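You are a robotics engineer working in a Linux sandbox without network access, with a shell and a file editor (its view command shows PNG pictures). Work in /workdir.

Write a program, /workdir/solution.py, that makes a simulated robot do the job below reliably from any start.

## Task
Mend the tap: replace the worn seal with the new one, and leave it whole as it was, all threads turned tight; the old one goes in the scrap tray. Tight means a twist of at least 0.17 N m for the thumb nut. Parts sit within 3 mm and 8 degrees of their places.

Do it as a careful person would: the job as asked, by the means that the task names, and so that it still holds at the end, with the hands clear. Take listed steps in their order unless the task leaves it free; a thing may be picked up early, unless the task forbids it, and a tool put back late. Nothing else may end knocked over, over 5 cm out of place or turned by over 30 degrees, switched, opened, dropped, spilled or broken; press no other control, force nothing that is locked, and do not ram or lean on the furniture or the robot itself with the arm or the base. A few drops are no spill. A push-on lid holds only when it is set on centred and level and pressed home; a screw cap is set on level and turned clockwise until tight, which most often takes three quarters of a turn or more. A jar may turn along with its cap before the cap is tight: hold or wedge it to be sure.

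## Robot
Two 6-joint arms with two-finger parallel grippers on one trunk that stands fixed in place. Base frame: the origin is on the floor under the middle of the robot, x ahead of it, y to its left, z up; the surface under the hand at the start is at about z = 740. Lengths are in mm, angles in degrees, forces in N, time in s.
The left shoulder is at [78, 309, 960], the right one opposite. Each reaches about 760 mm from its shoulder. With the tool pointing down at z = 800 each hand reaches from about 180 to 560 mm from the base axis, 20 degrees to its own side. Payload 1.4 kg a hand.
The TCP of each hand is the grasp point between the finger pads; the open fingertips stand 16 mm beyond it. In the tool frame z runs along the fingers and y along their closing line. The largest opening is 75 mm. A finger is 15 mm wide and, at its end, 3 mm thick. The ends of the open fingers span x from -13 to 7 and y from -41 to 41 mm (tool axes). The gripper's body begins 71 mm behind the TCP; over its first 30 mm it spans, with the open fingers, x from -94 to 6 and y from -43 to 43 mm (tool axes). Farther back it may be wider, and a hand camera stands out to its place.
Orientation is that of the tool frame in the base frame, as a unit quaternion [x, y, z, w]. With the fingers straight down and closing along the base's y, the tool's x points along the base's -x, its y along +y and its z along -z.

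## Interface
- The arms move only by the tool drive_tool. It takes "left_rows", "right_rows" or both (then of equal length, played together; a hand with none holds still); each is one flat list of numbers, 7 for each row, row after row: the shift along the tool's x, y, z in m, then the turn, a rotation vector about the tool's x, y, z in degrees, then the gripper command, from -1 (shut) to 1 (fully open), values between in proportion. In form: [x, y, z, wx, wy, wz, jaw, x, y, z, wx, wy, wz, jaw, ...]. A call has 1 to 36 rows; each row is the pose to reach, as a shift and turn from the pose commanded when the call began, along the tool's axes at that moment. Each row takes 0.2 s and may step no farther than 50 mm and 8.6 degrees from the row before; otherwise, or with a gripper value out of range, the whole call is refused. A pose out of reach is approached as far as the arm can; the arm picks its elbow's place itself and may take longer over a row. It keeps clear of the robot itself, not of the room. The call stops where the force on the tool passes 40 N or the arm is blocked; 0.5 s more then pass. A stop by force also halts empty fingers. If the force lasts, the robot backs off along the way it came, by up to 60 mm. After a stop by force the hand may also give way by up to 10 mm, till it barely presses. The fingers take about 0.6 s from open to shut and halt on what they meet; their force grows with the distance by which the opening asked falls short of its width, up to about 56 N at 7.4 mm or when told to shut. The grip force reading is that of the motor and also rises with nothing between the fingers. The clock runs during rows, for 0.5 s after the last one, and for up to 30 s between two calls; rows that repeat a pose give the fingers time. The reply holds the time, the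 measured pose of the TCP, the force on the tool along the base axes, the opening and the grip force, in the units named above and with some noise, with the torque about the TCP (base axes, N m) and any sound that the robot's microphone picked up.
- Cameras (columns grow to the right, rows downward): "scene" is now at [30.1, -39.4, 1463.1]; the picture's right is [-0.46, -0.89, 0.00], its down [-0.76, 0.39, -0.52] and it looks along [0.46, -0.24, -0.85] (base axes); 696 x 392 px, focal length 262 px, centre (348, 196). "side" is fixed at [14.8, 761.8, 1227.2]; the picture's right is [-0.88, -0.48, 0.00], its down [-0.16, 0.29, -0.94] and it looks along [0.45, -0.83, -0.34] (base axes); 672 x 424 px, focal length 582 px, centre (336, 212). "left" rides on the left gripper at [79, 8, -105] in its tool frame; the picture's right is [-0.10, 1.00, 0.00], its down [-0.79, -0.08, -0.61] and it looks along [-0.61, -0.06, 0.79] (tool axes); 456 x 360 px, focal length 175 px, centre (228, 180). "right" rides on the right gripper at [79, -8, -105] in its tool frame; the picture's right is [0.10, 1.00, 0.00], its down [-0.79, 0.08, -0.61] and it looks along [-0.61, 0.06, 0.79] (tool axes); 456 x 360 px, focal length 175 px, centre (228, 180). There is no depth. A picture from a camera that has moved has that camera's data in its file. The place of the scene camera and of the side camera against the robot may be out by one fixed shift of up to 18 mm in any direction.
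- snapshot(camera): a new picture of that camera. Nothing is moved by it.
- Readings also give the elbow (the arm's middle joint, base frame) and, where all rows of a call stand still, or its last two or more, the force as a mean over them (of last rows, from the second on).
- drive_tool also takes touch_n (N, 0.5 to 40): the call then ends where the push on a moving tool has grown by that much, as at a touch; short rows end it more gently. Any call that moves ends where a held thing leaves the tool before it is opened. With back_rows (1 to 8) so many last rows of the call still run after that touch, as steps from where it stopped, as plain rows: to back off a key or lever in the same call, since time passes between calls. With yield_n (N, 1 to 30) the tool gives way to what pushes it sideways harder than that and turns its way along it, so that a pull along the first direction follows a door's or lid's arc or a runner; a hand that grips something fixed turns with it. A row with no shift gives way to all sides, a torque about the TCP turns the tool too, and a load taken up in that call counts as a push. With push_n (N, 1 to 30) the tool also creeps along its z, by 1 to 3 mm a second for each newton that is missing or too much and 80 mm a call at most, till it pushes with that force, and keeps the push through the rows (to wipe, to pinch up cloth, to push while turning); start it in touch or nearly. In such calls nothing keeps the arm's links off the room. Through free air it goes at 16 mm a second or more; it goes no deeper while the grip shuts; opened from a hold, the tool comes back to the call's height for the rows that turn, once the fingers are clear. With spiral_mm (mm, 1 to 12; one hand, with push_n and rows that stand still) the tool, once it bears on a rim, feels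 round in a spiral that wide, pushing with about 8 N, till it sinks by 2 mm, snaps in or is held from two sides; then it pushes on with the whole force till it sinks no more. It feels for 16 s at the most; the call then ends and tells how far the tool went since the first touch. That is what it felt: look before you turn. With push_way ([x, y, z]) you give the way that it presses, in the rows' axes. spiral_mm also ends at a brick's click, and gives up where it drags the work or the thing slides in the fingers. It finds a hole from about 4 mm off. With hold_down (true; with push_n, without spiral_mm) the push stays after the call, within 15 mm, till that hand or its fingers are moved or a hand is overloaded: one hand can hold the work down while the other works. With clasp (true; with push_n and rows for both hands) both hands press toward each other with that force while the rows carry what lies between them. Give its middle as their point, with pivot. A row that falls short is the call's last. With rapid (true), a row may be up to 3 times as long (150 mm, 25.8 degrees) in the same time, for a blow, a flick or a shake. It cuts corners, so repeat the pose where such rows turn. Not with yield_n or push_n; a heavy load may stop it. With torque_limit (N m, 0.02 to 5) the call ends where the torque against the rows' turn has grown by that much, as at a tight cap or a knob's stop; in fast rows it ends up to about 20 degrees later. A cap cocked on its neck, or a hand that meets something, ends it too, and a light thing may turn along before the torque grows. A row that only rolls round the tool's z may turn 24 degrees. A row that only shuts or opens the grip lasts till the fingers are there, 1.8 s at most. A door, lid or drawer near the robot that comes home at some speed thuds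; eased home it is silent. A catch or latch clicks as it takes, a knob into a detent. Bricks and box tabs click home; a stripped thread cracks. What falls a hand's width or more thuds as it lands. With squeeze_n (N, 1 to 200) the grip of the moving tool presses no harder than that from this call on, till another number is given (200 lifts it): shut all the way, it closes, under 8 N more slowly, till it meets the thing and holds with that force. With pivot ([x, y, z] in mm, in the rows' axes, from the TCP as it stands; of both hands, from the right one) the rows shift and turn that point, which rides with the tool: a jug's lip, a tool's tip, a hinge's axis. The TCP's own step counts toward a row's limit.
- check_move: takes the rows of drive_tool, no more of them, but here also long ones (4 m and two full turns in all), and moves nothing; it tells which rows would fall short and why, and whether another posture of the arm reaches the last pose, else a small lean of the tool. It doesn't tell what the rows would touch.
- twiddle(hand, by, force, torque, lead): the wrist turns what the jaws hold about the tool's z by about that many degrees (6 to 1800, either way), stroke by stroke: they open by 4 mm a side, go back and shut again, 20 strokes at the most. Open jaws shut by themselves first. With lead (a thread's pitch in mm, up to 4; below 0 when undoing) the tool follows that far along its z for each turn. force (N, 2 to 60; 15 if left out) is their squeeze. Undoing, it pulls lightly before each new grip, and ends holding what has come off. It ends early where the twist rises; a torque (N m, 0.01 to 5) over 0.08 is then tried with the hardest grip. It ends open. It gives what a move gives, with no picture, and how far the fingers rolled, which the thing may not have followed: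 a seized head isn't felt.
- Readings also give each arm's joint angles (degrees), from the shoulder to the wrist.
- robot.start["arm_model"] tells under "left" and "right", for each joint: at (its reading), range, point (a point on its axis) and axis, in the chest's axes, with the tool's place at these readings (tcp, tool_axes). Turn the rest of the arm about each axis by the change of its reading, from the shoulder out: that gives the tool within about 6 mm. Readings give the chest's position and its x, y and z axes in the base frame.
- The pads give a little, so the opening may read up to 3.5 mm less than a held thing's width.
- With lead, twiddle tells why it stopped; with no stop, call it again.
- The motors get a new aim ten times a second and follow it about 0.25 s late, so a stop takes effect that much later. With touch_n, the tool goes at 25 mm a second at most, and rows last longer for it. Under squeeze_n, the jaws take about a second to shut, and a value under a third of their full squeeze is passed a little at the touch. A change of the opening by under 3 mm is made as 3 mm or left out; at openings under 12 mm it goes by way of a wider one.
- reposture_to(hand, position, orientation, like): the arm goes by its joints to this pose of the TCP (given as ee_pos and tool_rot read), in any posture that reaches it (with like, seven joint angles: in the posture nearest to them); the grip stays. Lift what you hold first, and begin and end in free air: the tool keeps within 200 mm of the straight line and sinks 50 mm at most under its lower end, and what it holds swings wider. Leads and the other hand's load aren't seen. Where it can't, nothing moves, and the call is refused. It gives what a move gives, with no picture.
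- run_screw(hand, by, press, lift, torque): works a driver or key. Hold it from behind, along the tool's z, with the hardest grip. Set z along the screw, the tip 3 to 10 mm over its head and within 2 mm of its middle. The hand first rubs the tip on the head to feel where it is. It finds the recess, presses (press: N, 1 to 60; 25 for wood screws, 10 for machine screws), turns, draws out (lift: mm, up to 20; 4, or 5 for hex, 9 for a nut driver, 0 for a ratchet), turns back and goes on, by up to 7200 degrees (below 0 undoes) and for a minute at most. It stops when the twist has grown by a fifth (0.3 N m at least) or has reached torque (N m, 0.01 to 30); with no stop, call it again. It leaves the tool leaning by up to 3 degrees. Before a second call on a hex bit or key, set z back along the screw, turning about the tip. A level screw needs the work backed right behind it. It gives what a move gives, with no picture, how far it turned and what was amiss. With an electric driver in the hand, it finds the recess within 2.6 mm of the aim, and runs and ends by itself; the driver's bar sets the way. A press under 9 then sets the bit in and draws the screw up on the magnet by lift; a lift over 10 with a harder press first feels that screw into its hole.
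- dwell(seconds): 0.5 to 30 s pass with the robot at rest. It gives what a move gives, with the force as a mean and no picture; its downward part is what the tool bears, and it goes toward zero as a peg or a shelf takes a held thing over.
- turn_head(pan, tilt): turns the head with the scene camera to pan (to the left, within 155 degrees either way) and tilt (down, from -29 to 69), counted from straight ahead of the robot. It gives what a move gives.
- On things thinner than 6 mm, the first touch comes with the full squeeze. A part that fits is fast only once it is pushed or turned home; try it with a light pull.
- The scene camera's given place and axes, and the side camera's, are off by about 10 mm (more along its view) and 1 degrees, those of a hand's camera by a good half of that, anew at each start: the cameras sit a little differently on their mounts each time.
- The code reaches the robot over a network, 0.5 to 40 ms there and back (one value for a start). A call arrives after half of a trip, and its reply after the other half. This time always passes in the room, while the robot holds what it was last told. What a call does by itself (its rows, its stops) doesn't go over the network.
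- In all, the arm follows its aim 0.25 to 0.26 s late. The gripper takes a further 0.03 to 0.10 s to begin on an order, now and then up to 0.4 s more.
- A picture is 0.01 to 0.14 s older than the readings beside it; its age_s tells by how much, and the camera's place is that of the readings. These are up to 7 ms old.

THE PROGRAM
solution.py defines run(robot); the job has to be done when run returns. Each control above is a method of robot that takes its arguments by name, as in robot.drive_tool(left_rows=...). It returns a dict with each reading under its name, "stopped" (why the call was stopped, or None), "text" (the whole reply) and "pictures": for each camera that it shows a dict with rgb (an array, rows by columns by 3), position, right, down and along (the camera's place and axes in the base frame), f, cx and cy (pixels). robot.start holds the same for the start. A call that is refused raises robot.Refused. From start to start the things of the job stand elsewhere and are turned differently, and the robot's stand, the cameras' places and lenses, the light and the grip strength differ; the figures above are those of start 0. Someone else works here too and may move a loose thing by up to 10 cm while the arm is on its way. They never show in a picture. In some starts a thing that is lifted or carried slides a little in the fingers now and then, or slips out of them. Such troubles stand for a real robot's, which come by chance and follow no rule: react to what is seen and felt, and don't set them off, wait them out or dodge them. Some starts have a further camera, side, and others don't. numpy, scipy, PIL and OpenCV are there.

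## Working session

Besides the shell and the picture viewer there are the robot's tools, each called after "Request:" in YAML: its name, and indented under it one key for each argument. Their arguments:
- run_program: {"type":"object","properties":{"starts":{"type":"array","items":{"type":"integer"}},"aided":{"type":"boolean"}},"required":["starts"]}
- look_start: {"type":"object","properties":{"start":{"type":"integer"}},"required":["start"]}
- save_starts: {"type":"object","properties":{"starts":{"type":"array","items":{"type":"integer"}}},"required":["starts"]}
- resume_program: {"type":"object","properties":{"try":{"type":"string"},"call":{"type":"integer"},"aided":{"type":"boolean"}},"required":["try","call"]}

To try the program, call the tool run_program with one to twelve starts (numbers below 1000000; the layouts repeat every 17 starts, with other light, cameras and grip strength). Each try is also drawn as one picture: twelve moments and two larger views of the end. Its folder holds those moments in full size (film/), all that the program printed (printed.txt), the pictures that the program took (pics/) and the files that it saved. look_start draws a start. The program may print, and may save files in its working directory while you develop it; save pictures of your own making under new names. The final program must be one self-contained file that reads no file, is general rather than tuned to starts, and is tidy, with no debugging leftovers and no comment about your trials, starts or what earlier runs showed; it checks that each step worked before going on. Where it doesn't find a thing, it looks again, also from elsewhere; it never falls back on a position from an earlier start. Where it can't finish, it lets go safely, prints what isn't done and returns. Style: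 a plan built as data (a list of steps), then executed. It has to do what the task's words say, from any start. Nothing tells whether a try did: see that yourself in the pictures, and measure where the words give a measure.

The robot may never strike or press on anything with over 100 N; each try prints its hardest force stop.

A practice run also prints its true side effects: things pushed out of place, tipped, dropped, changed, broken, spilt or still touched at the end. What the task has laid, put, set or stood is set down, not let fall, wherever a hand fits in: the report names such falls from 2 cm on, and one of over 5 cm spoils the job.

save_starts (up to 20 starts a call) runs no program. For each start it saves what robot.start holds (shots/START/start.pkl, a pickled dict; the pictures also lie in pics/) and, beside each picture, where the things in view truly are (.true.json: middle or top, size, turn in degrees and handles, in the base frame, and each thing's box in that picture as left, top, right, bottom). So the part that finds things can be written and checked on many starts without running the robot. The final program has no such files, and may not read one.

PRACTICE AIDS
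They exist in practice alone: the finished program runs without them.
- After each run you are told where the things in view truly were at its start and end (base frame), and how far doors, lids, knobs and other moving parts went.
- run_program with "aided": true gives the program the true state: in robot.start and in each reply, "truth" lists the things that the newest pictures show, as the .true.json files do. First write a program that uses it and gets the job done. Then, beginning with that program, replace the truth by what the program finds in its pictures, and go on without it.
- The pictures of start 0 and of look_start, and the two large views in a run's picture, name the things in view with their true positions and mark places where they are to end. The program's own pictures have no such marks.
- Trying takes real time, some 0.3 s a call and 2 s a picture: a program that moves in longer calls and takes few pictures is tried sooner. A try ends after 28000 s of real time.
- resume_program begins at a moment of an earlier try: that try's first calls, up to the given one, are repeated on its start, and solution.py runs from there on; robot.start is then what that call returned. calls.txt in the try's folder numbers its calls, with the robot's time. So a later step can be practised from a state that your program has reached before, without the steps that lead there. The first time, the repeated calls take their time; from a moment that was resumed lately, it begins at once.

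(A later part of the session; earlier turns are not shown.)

```bash
cd /workdir && cat src/d_arm*
```

```text
# ---------------------------------------------------------------- arms

PLAY = np.array([0.18, 0.08, 0.03, 0.02, 0.07, 0.07])  # how far each link trails its motor's reading
FRICTION = np.array([0.32, 1.15, 0.75, 0.65, 0.6, 0.55]) + PLAY  # how far each link trails its command
SLIP = np.array([0.12, 0.16, 0.2, 0.2, 0.12, 0.15])  # how unevenly each joint comes to rest
STIFFNESS = np.array([80.0, 50, 100, 9.5, 8.5, 10])  # N m a radian
LAG = np.array([0, 0, 0, 0.6, 0.6, 0.6])  # by how many rows the wrist follows later than the arm
SHOULDER = np.eye(6)[1]
WIDEST = 75.0


class Arm:
    """One arm: its kinematics, and moves in the board's frame that lead each joint by its friction."""

    def __init__(self, rig, side, index):
        start = rig.robot.start
        model = start['arm_model'][side]
        chest = pose(start['chest position'], np.transpose(start['chest axes']))
        self.rig, self.robot, self.side = rig, rig.robot, side
        self.sign = 1 if side == 'left' else -1
        self.errors = slice(6 * index, 6 * index + 6)
        self.used = [i for i, (low, high) in enumerate(model['range']) if high > low]
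        self.zero = np.array(model['at'])[self.used]
        self.limits = np.array(model['range'])[self.used]
        self.pivots = apply(chest, np.array(model['point'])[self.used])
        axes = np.array(model['axis'])[self.used] @ chest[:3, :3].T
        self.axes = axes / norm(axes)[:, None]
        tool_axes = Rotation.from_matrix(np.transpose(model['tool_axes'])).as_matrix()
        self.home = chest @ pose(model['tcp'], tool_axes) @ PADS
        self.q, self.slack = np.array(start[side + '_joint angles'], float)[self.used], np.zeros(6)
        self.note(start)
        self.command = self.forward(self.q)[0]
        self.mount_read = inv(Picture(start['pictures'][side]).read) @ self.forward(self.q)[0]
        self.mount, self.mount_score = self.mount_read, 0.0
        self.trail = np.c_[np.zeros(6), FRICTION, np.ones(6)]  # each joint's sag, friction and give under load
        self.trail_spread = np.array([np.diag([0.4, 0.25 * f, 0.25]) ** 2 for f in FRICTION])
        self.trusted = self.trail.copy()  # the same, from before the hand last came near anything
        self.way, self.turned = np.zeros(6), self.q
        self.stale = False  # whether a stop has left the commanded pose in doubt
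        self.load = 0.0
        self.jaw = WIDEST
        self.travel = np.zeros(6)

    # ---- kinematics in the base frame

    def forward(self, q):
        """The hand's pose at these joint angles, and its nudge for a degree of each joint."""
        T, axes, pivots = np.eye(4), [], []
        for axis, pivot, angle in zip(self.axes, self.pivots, q - self.zero):
            axes.append(T[:3, :3] @ axis)
            pivots.append(apply(T, pivot))
            R = rot(axis * angle)
            T = T @ pose(pivot - R @ pivot, R)
        T = T @ self.home
        return T, np.c_[np.radians(np.cross(axes, T[:3, 3] - pivots)), axes].T

    def inverse(self, goal, q):
        """The joint angles near q that come nearest to the goal, and how far off they stay."""
        for _ in range(40):
            T, J = self.forward(q)
            miss = gap(goal, T)
            if norm(miss) < 0.02:
                break
            step = np.linalg.solve(J.T @ J + 1e-3 * np.eye(6), J.T @ miss)
            q = q + step * min(1, 15 / np.abs(step).max())
        return q, norm(miss)

    def read(self, motors):
        self.q = np.clip(self.q, motors - PLAY, motors + PLAY)
        self.slack = self.q - motors

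    def note(self, reply):
        q = np.array(reply[self.side + '_joint angles'], float)[self.used]
        T, J = self.forward(q)
        tcp = (T @ inv(PADS))[:3, 3]
        fine = J[:3].T @ np.linalg.solve(J[:3] @ J[:3].T + 10 * np.eye(3), reply[self.side + '_ee_pos'] - tcp)
        self.read(q + fine)
        self.opening = float(reply[self.side + '_opening'])
        self.force = np.array(reply[self.side + '_force'], float)
        self.torque = np.array(reply[self.side + '_torque'], float)

    # ---- poses in the board's frame

    @property
    def error(self):
        return self.rig.state[self.errors]

    def pose_at(self, q):
        return inv(self.rig.board) @ self.forward(q + self.error)[0]

    @property
    def pose(self):
        return self.pose_at(self.q)

    def joints(self, T, near=None):
        """The readings at which the hand truly is at T, or None."""
        near = np.array([-self.heading(T), 35, 80, 35, 90, 0]) if near is None else near + self.error
        q, miss = self.inverse(self.rig.board @ T, near)
        inside = (q > self.limits[:, 0] + 3) & (q < self.limits[:, 1] - 3)
        return q - self.error if miss < 0.02 and inside.all() and q[2] > 22 else None

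    def must_reach(self, T, near):
        q = self.joints(T, near)
        if q is None:
            raise Trouble(f'the {self.side} hand cannot reach its goal')
        return q

    def reaches(self, *poses):
        """Whether the hand gets to all these poses with the elbow well bent."""
        return all(q is not None and q[2] > 38 for q in map(self.joints, poses))

    def offset(self, T):
        return T[:2, 3] - apply(inv(self.rig.board), self.pivots[0])[:2]

    def heading(self, T):
        """The direction from the arm's base to a pose."""
        return np.degrees(np.arctan2(*self.offset(T)[::-1]))

    # ---- moves

    def burden(self, q, way):
        """For each joint, what its sag, its friction and its give are multiplied by."""
        levers = np.degrees(self.forward(q)[1][2]) / 1000
        strain = 1 + SHOULDER * 1.5 * (np.abs(levers) - 0.45)
        return np.c_[np.ones(6), way * strain, np.degrees(levers * self.load / STIFFNESS)]

    def drive(self, q, way):
        """The command that draws the joints to q, each coming this way."""
        return q + (self.burden(q, way) * self.trail).sum(1)

    def learn(self, command, moved):
        """Improve what is known of the joints from where they came to rest in free air, or stuck."""
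        if self.stale:
            return
        surprise = np.clip(command - self.drive(self.q, self.way), -1, 1)
        stuck = ~moved & (surprise * self.way > 0.2)
        self.trail_spread[stuck, 0, 0] += 0.3 * surprise[stuck] ** 2
        for j in np.flatnonzero(moved | stuck):
            h, P = self.burden(self.q, self.way)[j], self.trail_spread[j]
            gain = P @ h / (h @ P @ h + SLIP[j] ** 2)
            self.trail[j] += gain * surprise[j]
            P -= np.outer(gain, h @ P)

    def send(self, commands, jaw=None, **options):
        """Set the fingers to an opening, then play joint commands as rows."""
        jaw = self.jaw if jaw is None else jaw
        pace = 3 if options.get('rapid') else 1
        poses = [self.command] * (jaw != self.jaw)
        poses += between([self.command] + [self.forward(q)[0] for q in commands], 46 * pace, 8.5 * pace)
        for first in range(0, len(poses), 36):
            frame, numbers = PADS @ inv(self.command), []
            for T in poses[first:first + 36]:
                step = frame @ T @ inv(PADS)
                numbers += [*(step[:3, 3] / 1000), *rotvec(step), 2 * jaw / WIDEST - 1]
            before = self.q
            reply = self.robot.drive_tool(**{self.side + '_rows': [float(x) for x in numbers]}, **options)
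            self.note(reply)
            self.command, self.jaw = T, jaw
            self.travel += np.abs(self.q - before)
            self.trail_spread[:, 0, 0] += np.minimum(0.004 * norm(self.q - before), 0.25) ** 2
            if reply['stopped']:
                self.way, self.stale = np.zeros(6), True
                self.command = self.forward(self.q - self.slack)[0]
                raise Stopped(f"the {self.side} hand was stopped: {reply['stopped']}")

    def reset(self, T):
        """Go by the joints to a pose in the base frame; from then on the commanded pose is known."""
        tcp = T @ inv(PADS)
        like = np.zeros(7)
        like[self.used] = self.q
        self.note(self.robot.reposture_to(hand=self.side, position=tcp[:3, 3].tolist(), like=like.tolist(),
                                          orientation=Rotation.from_matrix(tcp[:3, :3]).as_quat().tolist()))
        self.command, self.way, self.stale = T, np.zeros(6), False

    def route(self, poses, step, turn, since):
        """Joint angles along straight lines through the poses."""
        path, q = [], since
        for T in between([self.pose_at(since), *poses], step, turn):
            q = self.must_reach(T, q)
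            path.append(q)
        return path

    def lead(self, path, since):
        """The commands that draw the joints along a path against friction and lag, and then hold its end."""
        commands, at, around = [], since, [since, *path, path[-1]]
        for last, q, coming in zip(around, path, around[2:]):
            moves = np.abs(q - at) > 0.15
            way = np.where(moves, np.sign(q - at), self.way)
            self.turned = np.where(way != self.way, at, self.turned)
            self.way, at = way, np.where(moves, q, at)
            commands.append(self.drive(q, way) + LAG * (coming - last) / 2)
        return commands + [self.drive(path[-1], self.way)]

    def follow(self, paths, jaw=None, free=True, **options):
        """Run along paths of joint angles, pausing after each; free tells that the hand ends in free air."""
        before, since, commands = self.q, self.q, []
        for path in paths:
            commands += self.lead(path, since)
            since = path[-1]
        self.send(commands + commands[-1:], jaw, **options)
        self.q = self.q - (self.way != 0) * (self.slack + self.way * PLAY)
        if free:
            self.learn(commands[-1], ((self.q - self.turned) * self.way > 0.4) & (np.abs(self.q - before) > 0.4))

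    def move(self, *poses, step=25.0, turn=5.0, **options):
        """Move along straight lines through the poses."""
        self.follow(self.legs(poses, step, turn), **options)

    def legs(self, poses, step, turn):
        paths = []
        for T in poses:
            paths.append(self.route([T], step, turn, paths[-1][-1] if paths else self.q))
        return paths

    def swung(self, T, rise):
        """Where the hand gets from T when the shoulder alone lifts it by rise."""
        q = self.must_reach(T, self.q)
        return self.pose_at(q + SHOULDER * rise / self.forward(q)[1][2, 1])

    def dip(self, depth):
        """Lower the hand by the shoulder alone, which keeps it on a known line."""
        self.way = SHOULDER.copy()
        fall = -SHOULDER * depth / self.forward(self.q)[1][2, 1]
        self.send([self.drive(self.q + share * fall, self.way) for share in (0.25, 0.5, 0.75, 1, 1)])

    def grip(self, jaw, **options):
        """Set the fingers while the joints rest in the middle of their friction."""
        self.way = np.zeros(6)
        self.send([self.drive(self.q, 0)])
        self.send([self.drive(self.q, 0)], jaw, **options)

    def settle(self, goal, within, height, yaw=2.0, point=(0, 0, 0), tries=6):
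        """Bring a point of the hand to where it is at the goal, moving as few joints as will do."""
        scale = 1 / np.array([within, within, height, 1.2, 1.2, yaw])
        offset = pose(point)
        urge = np.zeros(6)
        for _ in range(tries):
            miss = gap(goal @ offset, self.pose @ offset) * scale
            if max(norm(miss[:2]), abs(miss[2]), norm(miss[3:5]), abs(miss[5])) < 1:
                return True
            J = both(inv(self.rig.board)) @ self.forward(self.q + self.error)[1]
            J[:3] += np.radians(np.cross(J[3:].T, self.pose[:3, :3] @ offset[:3, 3])).T
            J *= scale[:, None]
            choices = [(norm(miss) ** 2, ())]
            for joints in map(list, itertools.chain(*(itertools.combinations(range(6), n) for n in range(1, 7)))):
                step = np.zeros(6)
                step[joints] = np.linalg.lstsq(J[:, joints], miss, rcond=None)[0]
                cost = norm(miss - J @ step) ** 2 + np.sum((J * SLIP)[:, joints] ** 2)
                choices.append((cost, tuple(step)))
            step = np.array(min(choices)[1])
            if not step.any():
                return True
            before, way = self.q, np.sign(step)
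            urge = np.where(way == self.way, urge, 0)
            self.way, self.turned = way, before
            command = self.drive(self.q + step + way * urge, way)
            self.send([command] * 3)
            moved = (self.q - before) * way
            self.learn(command, moved > 0.25)
            urge = np.where((way != 0) & (moved < 0.08), urge + 0.2, 0)
        return False
```

```bash
cd /workdir && cat src/e_rig*
```

```text
# ---------------------------------------------------------------- what is known

UPRIGHT = (0, 0, 0)


@dataclass
class Kind:
    """How a sort of thing looks and how it is taken."""
    solids: list
    size: float  # its footprint in square mm
    turns: int  # after how many degrees it looks the same again; 0 if it is round
    tint: str = None  # the colour by which a small thing is picked out
    rests: tuple = (UPRIGHT,)  # the turns after which it can come to lie
    topple: float = 40  # from how far off such a rest it falls into it
    point: tuple = (0, 0, 0)  # the point of it that comes between the pads
    pad: tuple = (0, 0, 0)  # the point of the hand that comes there
    floor: float = 2  # how far the fingertips stay above its underside
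    sides: tuple = None  # the only headings from which it can be taken
    width: float = 0
    gape: float = 0
    squeeze: float = 200
    weight: float = 0
    play: float = 0.6  # how far off its middle it may sit in the tap
    sink: float = 2.5  # how far past its entry it goes without a push
    push: tuple = (3, 9)  # the least and the greatest force with which it is pressed home
    pull: float = 10  # the greatest force with which it is drawn out
    loose: tuple = None  # how well its pose in the tap is known, if that helps to tell where a hand is
    parking: tuple = (-80, 130)  # where it is best put aside, on the left half of the board

    def __post_init__(self):
        self.points = np.vstack([solid.points for solid in self.solids])
        self.height = self.points[:, 2].max()

    def span(self, T):
        """How low and how high it reaches at a pose."""
        heights = apply(T, self.points)[:, 2]
        return heights.min(), heights.max()

    def lying(self, site, R):
        """Its pose when it lies over a point of its support, turned by R."""
        x, y, _ = R @ self.points.mean(0)
        return pose(site - np.array([x, y, self.span(pose(R=R))[0] - self.span(np.eye(4))[0]]), R)

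    def hold(self, yaw, tilt, T=np.eye(4)):
        """The hand's pose in the thing's frame, when it takes the thing at T with its fingers closing level."""
        hand = hand_pose(apply(T, self.point), yaw, tilt) @ inv(pose(self.pad))
        lowest = apply(hand @ inv(PADS), [(x, 0, FINGERTIP) for x in FINGER[0][1:3]])[:, 2].min()
        return inv(T) @ raised(hand, max(0, self.span(T)[0] + self.floor - lowest))


SEAL_KIND = dict(rests=(UPRIGHT, (0, 90, 0)), point=(0, 0, 5), pad=(1.7, 0, 7), floor=5.2, width=36, gape=52,
                 squeeze=45, play=0, sink=-1, push=(18, 30), pull=22)
KINDS = {
    'stand': Kind(STAND, 16500, 180),
    'tray': Kind(TRAY, 9000, 180),
    'nut': Kind(NUT, 450, 0, 'brass', rests=(UPRIGHT, (0, 39, 0), (0, 90, 0), (0, 180, 0)), topple=19,
                point=(0, 0, 11), floor=2.5, width=24, gape=42, squeeze=45, weight=0.4,
                loose=(0.15, 0.15, 0.8, 0.3, 0.3, 0.01), parking=(-90, 175)),
    'flange': Kind(FLANGE, 5000, 180, rests=(UPRIGHT, (0, 106, 0)), point=(0, 0, 38), width=18, gape=42,
                   weight=3.0, loose=(0.5, 0.5, 0.15, 0.1, 0.1, 0.6), parking=(75, 140)),
    'body': Kind(BODY, 3200, 360, point=(-5.5, 0, 18), sides=(90, -90), width=58, gape=WIDEST, weight=3.6,
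                 parking=(0, 145)),
    'new seal': Kind(SEAL, 750, 0, 'white', **SEAL_KIND),
    'worn seal': Kind(SEAL, 750, 0, 'brass', **SEAL_KIND),
}
LOOSE_BOARD = (1.5, 1.5, 0.3, 0.05, 0.05, 0.05)
LOOSE_STAND = (0.1, 0.1, 0.1, 0.03, 0.03, 0.03)
FIRST_DOUBTS = np.r_[np.tile([1.0, 2, 3, 3, 2, 2], 2), 12, 12, 10, 2, 2, 1.5, 1]


class Part:
    """A loose thing. Its place is its pose in the frame of its holder: a hand, a part or (None) the board.

    home is its pose in the whole tap, entry the height at which it meets the studs or its seat.
    """

    def __init__(self, name, kind, place, holder=None, home=None, entry=None):
        self.name, self.kind, self.solids = name, KINDS[kind], KINDS[kind].solids
        self.place, self.holder, self.home, self.entry = place, holder, home, entry

    @property
    def pose(self):
        return self.place if self.holder is None else self.holder.pose @ self.place

    @property
    def tipped(self):
        return lean_of(self.pose) > 25

    @property
    def top(self):
        return self.kind.span(self.pose)[1]

    @property
    def gripped(self):
        return isinstance(self.holder, Arm) and self.holder.opening > self.kind.width - 8

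    def put(self, T, holder):
        self.place, self.holder = T if holder is None else inv(holder.pose) @ T, holder


class Rig:
    """The arms, the parts, and a Kalman filter over the joints' reading errors, the board and the stand."""

    BOARD_AT, STAND_AT = slice(12, 16), slice(16, 19)

    def __init__(self, robot):
        self.robot = robot
        self.state = np.zeros(19)
        self.spread = np.diag(np.square(FIRST_DOUBTS))
        self.arms = self.left, self.right = Arm(self, 'left', 0), Arm(self, 'right', 1)
        self.stand = Part('stand', 'stand', np.eye(4))
        self.tray = Part('tray', 'tray', None)
        parts = [self.stand, self.tray, Part('new seal', 'new seal', None, None, flat(0, 0, 46), 48.5)]
        parts += [Part(name, kind, home, self.stand, home, entry) for name, kind, home, entry in [
            ('worn seal', 'worn seal', flat(0, 0, 46), 48.5), ('body', 'body', flat(0, 0, 50), STUD_TOP),
            ('flange', 'flange', flat(0, 0, 84), STUD_TOP), ('left nut', 'nut', flat(*STUDS[0], 93), STUD_TOP),
            ('right nut', 'nut', flat(*STUDS[1], 93), STUD_TOP)]]
        self.parts = {part.name: part for part in parts}

    def believe(self, state):
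        self.state = state
        x, y, yaw = state[self.STAND_AT]
        self.stand.place = flat(x, y, 0, yaw)

    @property
    def board(self):
        return flat(*self.state[self.BOARD_AT])

    def view(self, arm):
        """The board's pose in the frame of a hand's camera."""
        return arm.mount @ inv(arm.pose)

    def others(self, *but):
        return [part for part in self.parts.values() if part not in but and part.place is not None]

    def mounted(self):
        return [part for part in self.others() if part.holder is self.stand]

    def things(self, view, *but):
        """What may hide something in a picture."""
        return ([(part.solids, view @ part.pose) for part in self.others(*but)]
                + [(fingers(arm.opening), view @ arm.pose) for arm in self.arms])

    def snapshot(self, camera):
        return Picture(self.robot.snapshot(camera=camera)['pictures'][camera])

    def sight(self, pic, arm, part, loose):
        """Correct the filter by the edges of a part or (None) the board, which may be off its place by loose."""
        def expected():
            return self.view(arm) if part is None else self.view(arm) @ part.pose

        guess, state, J = expected(), self.state, np.zeros((6, 19))
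        for i in [*range(19)[arm.errors], *range(12, 19)]:
            self.believe(state + 0.01 * np.eye(19)[i])
            J[:, i] = gap(expected(), guess) / 0.01
        self.believe(state)
        spread = J @ self.spread @ J.T + spread_of(loose, self.view(arm))
        fit = best_fit(pic, BOARD if part is None else part.solids, guess, spread, self.things(self.view(arm), part))
        if fit.score > (0.5 if part in (None, self.stand) else 0.65):
            kalman = self.spread @ J.T @ np.linalg.inv(spread)
            for _ in range(3):
                self.believe(state + kalman @ (gap(fit.T, expected()) + J @ (self.state - state)))
            after = np.linalg.inv(np.linalg.inv(spread) + 0.3 * fit.gain)
            self.spread = self.spread - kalman @ (spread - after) @ kalman.T
        return fit

    def look(self, arm):
        """Take a picture with a hand's camera and learn from it where the hand truly is."""
        pic = self.snapshot(arm.side)
        arm.read(arm.inverse(pic.read @ arm.mount_read, arm.q)[0])
        drift = np.minimum(0.03 * arm.travel, 0.8) + 0.1 * np.minimum(arm.travel + 0.5, 1.2)
        arm.travel = np.zeros(6)
        state, spread, trials = self.state, self.spread, []
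        for doubt, shove, cost in (0, 0.1, 0), (0.7, 0.1, 0.02), (0.7, 5, 0.06):
            self.believe(state)
            self.spread = spread.copy()
            self.spread[arm.errors, arm.errors] += np.diag((doubt + drift) ** 2)
            self.spread[self.STAND_AT, self.STAND_AT] += np.diag([1, 1, 0.25]) * shove ** 2
            fits = [self.sight(pic, arm, None, LOOSE_BOARD), self.sight(pic, arm, self.stand, LOOSE_STAND)]
            score = sum(fit.score * fit.count for fit in fits) / max(sum(fit.count for fit in fits), 1)
            trials.append((score - cost, self.state, self.spread))
            if score > 0.82:
                break
        pic.score, state, self.spread = max(trials, key=lambda trial: trial[0])
        self.believe(state)
        for part in self.mounted():
            if part.kind.loose:
                self.sight(pic, arm, part, part.kind.loose)
        return pic

    def calibrate(self, arm, pic):
        """Find where the wide open fingers are in the camera's frame; gives the score."""
        spread = spread_of([3, 3, 3, 0.4, 0.4, 0.4], np.eye(3))
        shifts = itertools.product((0, -8, 8), (0, -6, 6), (0, -10, 10))
        fits = [Fit(pic, fingers(WIDEST), pose(shift) @ arm.mount_read, spread) for shift in shifts]
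        best = max(fits, key=lambda fit: fit.score)
        best = Fit(pic, fingers(WIDEST), pose(best.T[:3, 3], arm.mount_read[:3, :3]), spread)
        if best.score > arm.mount_score - 0.05:
            arm.mount, arm.mount_score = best.T, best.score
            arm.travel += 10
        return best.score

    def locate(self, part, pic, view, guess, spread, method=best_fit):
        """Fit a part near a guess with this covariance, both in the board's frame; gives its pose and the score."""
        others = self.things(view, part, self.tray if part.holder is self.tray else None)
        fit = method(pic, part.solids, view @ guess, both(view) @ spread @ both(view).T, others)
        T = inv(view) @ fit.T
        return T, fit.score * min(fit.count / 20, 1)

    def blots(self, pic, view, part=None):
        """What a picture shows beside the known things: on the board, or anywhere near if the part sought is brass."""
        but = [other for other in self.parts.values() if part and part in (other, other.holder)]
        camera = inv(view)
        rays = pic.ray(np.moveaxis(np.indices(pic.size), 0, -1).swapaxes(0, 1)) @ camera[:3, :3].T
        P = camera[:2, 3] - rays[..., :2] * camera[2, 3] / np.minimum(rays[..., 2:], -1e-3)
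        board = uncovered(pic, self.things(view, *but)) & (np.abs(P) < (127, 347)).all(-1)
        if board.sum() < 500:
            return []
        green = greenness(pic.image)
        filled = board & (green < 0.5 * np.median(green[board]))
        if part and part.kind.tint == 'brass':
            alike = [(other.solids, view @ other.pose) for other in self.others(part) if other.kind.tint == 'brass']
            filled |= brassy(pic.image) & uncovered(pic, alike) & (np.abs(P + (50, 0)) < (210, 450)).all(-1)
        _, _, stats, middles = cv2.connectedComponentsWithStats(np.uint8(filled))
        blots = [Blot(pic, view, *blot) for blot in zip(middles[1:], stats[1:, cv2.CC_STAT_AREA]) if blot[1] > 12]
        return [blot for blot in blots if blot.area > 130]

    def search(self, part, pic, view, rests=None):
        """Look for a part that stands on the board, or lies anywhere in these ways; gives the score and its pose."""
        kind, relief, matches = part.kind, Relief(self.others(part), 0), []
        riders = [(other.solids, view @ other.pose) for other in self.others() if other.holder is part]
        for blot in self.blots(pic, view, part):
            if not (0.45 if kind.tint else 0.2) * kind.size < blot.area < 3 * kind.size:
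                continue
            levels = np.unique(relief.height) if rests and kind.tint else []
            levels = [z for z in levels if abs(relief.room(blot.point(z + 10)[None]) - 10) < 0.1] or [0]
            for z, rest in itertools.product(levels, rests or [UPRIGHT]):
                turns = 360 if norm(rest) % 180 else kind.turns
                site = blot.point(z + 10) - 10 * UP
                poses = [kind.lying(site, rot(yaw * UP) @ rot(rest)) for yaw in range(0, turns or 1, 10)]
                turned = [sweep(pic, part.solids, view, T, 5 if kind.tint else 36, riders) for T in poses]
                matches += [(*match, turns) for match in sorted(turned, key=lambda match: -match[0])[:4]]
        best = 0.0, None
        for _, guess, turns in sorted(matches, key=lambda match: -match[0])[:12]:
            spread = np.diag(np.square([2.5, 2.5, 0.5, 0.2, 0.2, 5 if turns else 0.01]))
            T, score = self.locate(part, pic, view, guess, spread)
            if score > best[0] and tinted(pic, kind, view @ T):
                best = score, nudge(guess, gap(T, guess) * (1, 1, 0, 0, 0, 1))
        return best


def tinted(pic, kind, T):
    """Whether a small thing at T in the camera's frame has its colour."""
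    inside = apply(T, 0.75 * kind.points + 0.25 * kind.points.mean(0))
    red, green, blue = np.median(pic.sample(pic.project(inside)[None])[0], 0)
    if kind.tint == 'brass':
        return red > 1.6 * blue and 0.55 * red < green < 1.5 * red
    return kind.tint is None or (red < 1.6 * blue and green < 1.3 * red and red > 35)
```

```bash
cd /workdir && cat src/f_hands*
```

```text
# ---------------------------------------------------------------- finding, taking and putting

BENCH = 752.0  # about the height of the board's top, which is then measured
TRAY_FLOOR = 4.0
TALLEST = 58.0  # no loose part is taller; a hand stays above this till it has seen what lies below
CARRY = 118.0  # the height at which a part clears the studs
SWINGS = np.array([0, 15, -15, 30, -30, 45, -45, 60, -60, 75, -75])


class Hands(Rig):
    """Finding, taking, carrying and setting down."""

    def __init__(self, robot):
        super().__init__(robot)
        self.lost = {}  # the parts that are missing, and where they last were

    # ---- finding

    def overview(self):
        """A picture of the head camera past the resting hands, and the board's pose in that camera's frame."""
        for arm in self.arms:
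            self.rest(arm)
        for pan, tilt in (0, 50), (15, 42), (-15, 58):
            self.robot.turn_head(pan=pan, tilt=tilt)
            pic = self.snapshot('scene')
            rows, columns = np.nonzero((greenness(pic.image) > 0.25) & (pic.image[..., 1] > 1.1 * pic.image[..., 2]))
            rays = pic.ray(np.c_[columns, rows]) @ pic.read[:3, :3].T
            P = pic.read[:2, 3] + rays[:, :2] * (BENCH - pic.read[2, 3]) / np.minimum(rays[:, 2:], -0.01)
            P = P[(P[:, 0] > 100) & (norm(P) < 1000)]
            if len(P) > 3000:
                P = P[(np.abs(P - np.median(P, 0)) < (220, 520)).all(1)]
                view = inv(pic.read) @ flat(*np.percentile(P, (1, 99), 0).mean(0), BENCH)
                fit = Fit(pic, BOARD, view, spread_of([20, 30, 12, 1, 1, 3], view))
                if fit.score > 0.5:
                    return pic, fit.T
        raise Trouble('the board is not in sight')

    def find(self, part, pic, view, rests=None):
        """Look in a picture for a part; gives whether it is there."""
        score, T = self.search(part, pic, view, rests)
        if score < 0.52:
            return False
        part.put(T @ flat(0, 0, 0, 180 * (part.kind.turns == 180 and abs(yaw_of(T)) > 90)), None)
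        return True

    def find_tap(self):
        """Find the board and the stand with the head camera; gives its picture and the board's pose in it."""
        pic, view = self.overview()
        if not self.find(self.stand, pic, view):
            raise Trouble('the tap is not in sight')
        board, stand = pic.read @ view, self.stand.pose
        self.believe(np.r_[self.state[:12], board[:3, 3], yaw_of(board), stand[:2, 3], yaw_of(stand)])
        self.spread = np.diag(np.square(FIRST_DOUBTS))
        return pic, view

    def find_fallen(self, part, pic, view):
        """Look whether a part has fallen into the tap or into the tray."""
        places = [] if part.home is None else [(self.stand, part.home, (0.5, 0.5, 3)),
                                               (self.stand, raised(part.home, 7), (0.5, 0.5, 3)),
                                               (self.tray, flat(0, 0, TRAY_FLOOR), (12, 15, 1))]
        before = part.holder, part.place
        for holder, place, doubt in (place for place in places if place[0].place is not None):
            part.holder, part.place = holder, place
            T, score = self.locate(part, pic, view, part.pose, np.diag(np.square([*doubt, 0.2, 0.2, 0.2])))
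            if score > 0.72 and tinted(pic, part.kind, view @ T):
                part.put(flat(*T[:3, 3], yaw_of(T)), holder)
                return True
        part.holder, part.place = before
        return False

    def lose(self, part):
        """Note that a part is missing; till it is found, the hands keep clear of its place in the tap."""
        self.lost.setdefault(part, None if part.place is None else part.pose[:3, 3])
        part.holder, part.place = None, None
        if part.home is not None:
            part.holder, part.place = self.stand, flat(*part.home[:2, 3], part.entry)

    def sites(self, part):
        """Where to look for a missing part: where it last was, where the head sees it, then all over the board."""
        if self.lost[part] is not None:
            yield self.lost[part]
        score, T = self.search(part, *self.overview(), part.kind.rests)
        if score > 0.5:
            yield T[:3, 3]
        yield from np.array([(x, y, 0) for x in (-80, 70) for y in (270, 130, 0, -130, -270)], float)

    def peer(self, site, swing=0):
        """Hold a hand over a site; gives its picture and the board's pose in it, or None if no hand gets there."""
        T, relief = pose(site), Relief(self.others(), 12, TALLEST)
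        for arm in sorted(self.arms, key=lambda arm: norm(arm.offset(T))):
            jaw = None if self.load_of(arm) else WIDEST
            for tilt in (5, 20, 35):
                hand = hand_pose(site, arm.heading(T) + swing, tilt)
                hand = raised(hand, 10 - relief.room(apply(hand, self.cloud(arm, jaw))))
                if arm.reaches(hand):
                    self.travel(arm, hand, jaw)
                    return self.look(arm), self.view(arm)
        return None

    def identify(self, part):
        """Tell how a part lies by looking at it from three sides; gives whether it is there."""
        finds, axis = {rest: [] for rest in part.kind.rests}, [(0, 0, 0), (0, 0, part.kind.height)]
        for sight in filter(None, (self.peer(part.pose[:3, 3], swing) for swing in (40, -40, 0))):
            for rest in finds:
                score, T = self.search(part, *sight, [rest])
                finds[rest] += [(score, T)] * int(score > 0.5)
        merits = [(sum(max(other - norm(apply(T, axis) - apply(U, axis)).mean() / 40, 0) for other, U in found), T)
                  for found in finds.values() for _, T in found]
        merit, T = max(merits, key=lambda merit: merit[0], default=(0, None))
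        if merit > 0.65:
            part.put(T, None)
        return merit > 0.65

    def seek(self, part):
        """Look for a missing part till a hand has seen it from near."""
        for sight in filter(None, map(self.peer, self.sites(part))):
            if self.find_fallen(part, *sight) or self.find(part, *sight, part.kind.rests) and self.identify(part):
                del self.lost[part]
                return
            self.lose(part)
        raise Trouble(f'the {part.name} is nowhere to be seen')

    def scan(self, pic, view):
        """Find again what someone has moved, if a picture shows a thing where none should be."""
        blots = self.blots(pic, view)
        for part in self.others(self.stand):
            if part.holder is None and any(norm(blot.point(10) - part.pose[:3, 3]) < 150
                                           and blot.area > 0.25 * part.kind.size + 150 for blot in blots):
                score, T = self.search(part, pic, view)
                if score > 0.72 and norm(gap(T, part.pose)[:2]) > 15:
                    part.put(T, None)

    def observe(self, part, arm, doubt):
        """Look at a part that is not in the hand; gives how far it is from where it was believed to be."""
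        before, pic = part.pose, self.look(arm)
        if pic.score < 0.45:
            raise Lost(self.stand)
        self.scan(pic, self.view(arm))
        doubt, height = (0.3 + part.kind.play, 1.5) if part.holder is self.stand else (doubt, 0.5)
        turn = doubt if part.kind.turns or part.tipped else 0.01
        T, score = self.locate(part, pic, self.view(arm), part.pose,
                               np.diag(np.square([doubt, doubt, height, 0.2, 0.2, turn])))
        if score >= (0.55 if part.holder is None else 0.4):
            part.put(nudge(part.pose, gap(T, part.pose) * (1, 1, 1, 0, 0, 1)), part.holder)
        elif part.holder is not self.stand:
            raise Lost(part)
        return norm(gap(part.pose, before) * (1, 1, 0, 1, 1, bool(part.kind.turns)))

    def inspect(self, part, z=None):
        """See how a part lies in the fingers; z is its height, where it rests on something. Gives the picture."""
        arm = part.holder
        self.check_hold(part)
        pic, fits = self.look(arm), []
        for doubt, cost in (0.3 if z is None else 1.5, 0), (2.5, 0.05), (6.0, 0.1):
            spread = spread_of([doubt, 0.6, doubt, 0.6, 1.5 * doubt + 0.3, 0.6], arm.pose)
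            spread[5, 5] += doubt ** 2 if part.kind.turns else 0
            lever = np.eye(6)
            lever[:3, 3:] = np.radians(np.cross(np.eye(3), part.pose[:3, 3] - arm.pose[:3, 3])).T
            spread, guess = lever @ spread @ lever.T, part.pose
            if z is not None:
                gain = spread[2] / (spread[2, 2] + 0.1)
                guess, spread = nudge(guess, gain * (z - guess[2, 3])), spread - np.outer(gain, spread[2])
            T, score = self.locate(part, pic, self.view(arm), guess, spread)
            fits.append((score - cost, T))
            if score > 0.8:
                break
        score, T = max(fits, key=lambda fit: fit[0])
        if score > 0.55:
            part.put(T, arm)
        return pic

    def check_hold(self, part):
        if not part.gripped:
            raise Lost(part)

    # ---- planning

    def holds(self, part, goals, tilts):
        """The ways to take a part where it is, the easiest first: an arm, and its hand's pose in the part's frame."""
        T, kind, options = part.pose, part.kind, []
        relief, cloud = Relief(self.others(part), 6), hand_cloud(kind.gape)
        for arm in filter(goals.get, goals):
            ahead, far = arm.heading(T) - yaw_of(T), max(norm(arm.offset(T)), norm(arm.offset(goals[arm][0])))
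            for yaw, tilt in itertools.product(kind.sides or ahead + SWINGS, tilts):
                effort = abs(tilt - 20) / 10 + abs(wrapped(yaw - ahead)) / 40 + far / 40
                options.append((effort, arm, kind.hold(yaw, tilt)))
        for _, arm, hold in sorted(options, key=lambda option: option[0]):
            if self.workable(arm, T, hold, relief, cloud):
                yield arm, hold

    def workable(self, arm, T, hold, relief, cloud, swing=100):
        """Whether the open hand has room round a part at T, and reaches it there and well above it."""
        hand = T @ hold
        return (abs(wrapped(yaw_of(hand) - arm.heading(hand))) < swing and relief.room(apply(hand, cloud)) > 0.5
                and arm.reaches(hand, raised(hand, CARRY - T[2, 3] if lean_of(T) < 1 else TALLEST + 10)))

    def spots(self, part, near):
        """Free places on the board for a part, the best first."""
        tight, wide = (Relief(self.others(part), margin) for margin in (18, 40))
        options = []
        for x, y in itertools.product(range(-90, 91, 15), range(-315, 316, 15)):
            for yaw in (0, 90, -90) if part.kind.turns else (0,):
                P = apply(flat(x, y, 0, yaw), part.kind.points[::4])
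                if (np.abs(P[:, :2]) < (112, 332)).all() and tight.under(P).max() <= 0:
                    crowding = 120 * np.mean(wide.under(P) > 0)
                    options.append((norm(np.subtract((x, y), near)) + crowding + abs(yaw) / 3, (x, y, 0, yaw)))
        return [flat(*spot) for _, spot in sorted(options)]

    def fitting(self, part, arm, hold, goals, relief, swing=100, yaws=None):
        """The first of the goals at which a part in this hold can be put; a round part is turned to suit the hand."""
        cloud = hand_cloud(part.kind.gape)
        for goal in goals:
            turns = np.array(yaws or arm.heading(goal) + SWINGS) - yaw_of(goal @ hold)
            for turn in [0] if part.kind.turns else turns:
                if self.workable(arm, goal @ flat(0, 0, 0, turn), hold, relief, cloud, swing):
                    return goal @ flat(0, 0, 0, turn)
        return None

    def plan(self, part, goals, tilts=range(10, 41, 5), yaws=None, ignore=None):
        """An arm, a hold and a goal for moving a part, or None; goals holds the poses to choose from for each arm."""
        relief = Relief(self.others(part, ignore), 6)
        holds = list(itertools.islice(self.holds(part, goals, tilts), 40))
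        for swing, (arm, hold) in itertools.product((65, 100), holds):
            goal = self.fitting(part, arm, hold, goals[arm], relief, swing, yaws)
            if goal is not None:
                return arm, hold, goal
        return None

    def plan_righting(self, part):
        """An arm, a hold and a goal that turn a fallen part toward its feet as far as a hand can, or None."""
        T, kind, options, tilts = part.pose, part.kind, [], np.linspace(-38, 38, 7)
        relief, cloud = Relief(self.others(part), 6), hand_cloud(kind.gape)
        rests, yaws = norm(np.array(kind.rests)), np.degrees(np.arctan2(T[1, 2], T[0, 2])) + np.arange(0, 360, 22.5)
        for arm in self.arms:
            places = self.turning_places(part, arm, relief, cloud)
            for yaw, first, back in itertools.product(yaws, tilts, (0, 2.5)):
                hold = kind.hold(yaw, first, T) @ pose((0, 0, -back))
                skew = abs(hold[2, 1])
                if (skew < 0.46 and min(solid.distance(apply(hold, cloud)).min() for solid in part.solids) > 1
                        and self.workable(arm, T, hold, relief, cloud)):
                    for last in tilts:
                        turned = hand_pose(UPRIGHT, 0, last) @ inv(hold)
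                        off = np.abs(rests - lean_of(turned))
                        strain = back + (abs(first - 15) + abs(last - 15)) / 8
                        effort = rests[off.argmin()] + off.min() / 3 + 250 * skew + strain
                        options += [(effort, arm, hold, turned, places)] * int(off.min() < kind.topple)
        for _, arm, hold, turned, places in sorted(options, key=lambda option: option[0]):
            for place in places:
                goal = kind.lying(place[:3, 3], (place @ turned)[:3, :3])
                if self.workable(arm, goal, hold, relief, cloud):
                    return arm, hold, goal
        return None

    def turning_places(self, part, arm, relief, cloud):
        """Free places with a heading for the hand, first those at which it can tilt farthest for another turn."""
        places = [flat(*spot[:3, 3], arm.heading(spot) + swing)
                  for spot in self.spots(part, (-80, arm.sign * 200))[:60:5] for swing in (0, 45, -45, 88, -88)]
        holds = [hand_pose((0, 0, 14), 0, tilt) for tilt in (-38, -25, 25, 38)]
        return sorted(places, key=lambda place: -sum(self.workable(arm, place, hold, relief, cloud) for hold in holds))

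    # ---- moving

    def load_of(self, arm):
        return next((part for part in self.parts.values() if part.holder is arm), None)

    def cloud(self, arm, jaw=None):
        """Points all over a hand and what it holds, in the hand's frame."""
        load = self.load_of(arm)
        hand = hand_cloud(max(arm.opening, jaw or 0))
        return hand if load is None else np.vstack([hand, apply(load.place, load.kind.points)])

    def resting(self, arm):
        """Where a hand waits, in the base frame."""
        return hand_pose((290, arm.sign * 380, 970), 0, 10)

    def rest(self, arm):
        if norm(gap(self.board @ arm.pose, self.resting(arm))[:3]) > 50:
            self.cross(arm, inv(self.board) @ self.resting(arm))

    def travel(self, arm, goal, jaw=None):
        """Send the other hand out of the way, and go to a pose."""
        self.rest(self.right if arm is self.left else self.left)
        self.cross(arm, goal, jaw)

    def hover(self, arm, goal, jaw=None):
        """Travel to a pose, or to so far above it that no loose part can be in the way."""
        lowest = apply(goal, self.cloud(arm, jaw))[:, 2].min()
        self.travel(arm, raised(goal, max(0, TALLEST + 10 - lowest)), jaw)

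    def cross(self, arm, goal, jaw=None):
        """Go up, across and down to a pose, high enough to clear all that stands on the board."""
        if arm.stale:
            self.withdraw(arm)
        start, cloud = arm.pose, self.cloud(arm, jaw)
        if norm(gap(goal, start)) < 15:
            return arm.move(goal, step=8, jaw=jaw)
        aside = hand_pose((-90, arm.sign * 150, 0), -20 * arm.sign, 25)
        for margin, vias in itertools.product((12, 6), ([], [aside])):
            relief = Relief(self.others(self.load_of(arm)), margin, TALLEST)
            for z in np.arange(min(start[2, 3], goal[2, 3]), 240, 10):
                way = [raised(T, max(0, z - T[2, 3])) for T in (start, *vias, goal)]
                if all(relief.room(apply(T, cloud)) > 0.7 * margin for T in [way[0], *between(way, 10, 5)]):
                    try:
                        arm.legs([*way, goal], 25, 10)
                    except Trouble:
                        break
                    if z > start[2, 3] + 1:
                        arm.move(way[0], step=15)
                    arm.move(*way[1:], *[goal][:int(z > goal[2, 3] + 1)], jaw=jaw)
                    arm.trusted = arm.trail.copy()
                    return
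        raise Trouble(f'the {arm.side} hand finds no free way')

    def crowded(self, part, T, hold):
        """Whether something stands where a part at T, or the open hand round it, would be."""
        relief = Relief(self.others(part, self.stand, *self.mounted()), 2, -6)
        return relief.room(apply(T, np.vstack([part.kind.points, apply(hold, hand_cloud(part.kind.gape))]))) < 0

    def take(self, part, arm, hold):
        """Take hold of a part and lift it free; gives False, with nothing touched, if things are found moved."""
        def over(clear):
            return raised(part.pose @ hold, part.top + clear - (part.pose @ hold)[2, 3])

        kind = part.kind
        self.hover(arm, over(28), kind.gape)
        if self.observe(part, arm, 6) > 15 or self.crowded(part, part.pose, hold):
            return False
        arm.move(over(14), step=10)
        if self.observe(part, arm, 2) > 8:
            return False
        arm.settle(over(14), 2.5, 3)
        arm.move(raised(part.pose @ hold, 4), step=6, free=False)
        if self.observe(part, arm, 2) > 8:
            return False
        arm.settle(arm.swung(part.pose @ hold, 4), 1.0, 1.5)
        arm.settle(part.pose @ hold, 1.5, 0.9, tries=3)
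        if norm(gap(arm.pose, part.pose @ hold)[:3]) > 4.5:
            raise Trouble(f'the fingers do not get round the {part.name}')
        arm.grip(0, squeeze_n=kind.squeeze)
        if abs(arm.opening - kind.width + 2) > 5:
            raise Trouble(f'the fingers missed the {part.name}')
        mounted, z = part.holder is self.stand, part.pose[2, 3]
        part.put(part.pose, arm)
        part.place[1, 3] -= apply(part.place, kind.point)[1]
        self.inspect(part, z)
        self.lift(part, part.entry + 10 if mounted else z + 20)
        return True

    def lift(self, part, z):
        """Draw a held part straight up to a height, pulling harder while it stays."""
        arm = part.holder
        goal = raised(arm.pose, z - part.pose[2, 3])
        for pull in (0, 2, 4, 7, 10, 14, 18, 22):
            arm.load = part.kind.weight + pull
            arm.move(goal, step=4, free=False)
            self.check_hold(part)
            if part.pose[2, 3] > z - 7:
                arm.load = part.kind.weight
                return arm.move(raised(goal, 4), step=4)
            if pull >= part.kind.pull:
                break
        raise Trouble(f'the {part.name} does not come free')

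    def release(self, part, holder, z):
        """Let go of a part that rests at the height z, and rise off it."""
        arm, T, top = part.holder, part.pose, part.top
        arm.load = 0.0
        arm.grip(part.kind.gape)
        part.put(flat(*T[:2, 3], z, yaw_of(T)), holder)
        arm.move(raised(arm.pose, top + 18 - arm.pose[2, 3]), step=8)

    def set_down(self, part, goal, holder=None):
        """Carry a held part to a pose, lower it till it rests and let go."""
        arm = part.holder
        self.inspect(part)
        self.hover(arm, raised(goal, 20) @ inv(part.place))
        self.scan(self.inspect(part), self.view(arm))
        if holder is None and self.crowded(part, goal, inv(part.place)):
            raise Trouble(f'the place for the {part.name} is taken')
        arm.move(raised(goal, 20) @ inv(part.place), step=12)
        self.inspect(part)
        arm.move(raised(goal, 5) @ inv(part.place), step=5, free=False)
        arm.load = 0.0
        arm.move(raised(goal, -2.5) @ inv(part.place), step=2.5, free=False)
        self.check_hold(part)
        self.release(part, holder, goal[2, 3])
        if lean_of(goal) < 5:
            self.observe(part, arm, 4)
        else:
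            self.lose(part)
            self.seek(part)

    def withdraw(self, arm):
        """Raise a hand clear of the work, with the part that it holds if that is free."""
        part, arm.trail = self.load_of(arm), arm.trusted.copy()
        if part is not None:
            try:
                self.check_hold(part)
                self.lift(part, max(CARRY, part.pose[2, 3]))
            except Trouble:
                if part.gripped:
                    self.release(part, self.stand, part.pose[2, 3])
                else:
                    self.lose(part)
        if self.load_of(arm) is None:
            arm.load = 0.0
            if arm.jaw == 0 and arm.opening > 5:
                arm.grip(min(arm.opening + 12, WIDEST))
            if arm.pose[2, 3] < 160:
                arm.move(raised(arm.pose, 170 - arm.pose[2, 3]), step=10)
        if arm.stale:
            arm.reset(arm.forward(arm.drive(arm.q, 0))[0])
```

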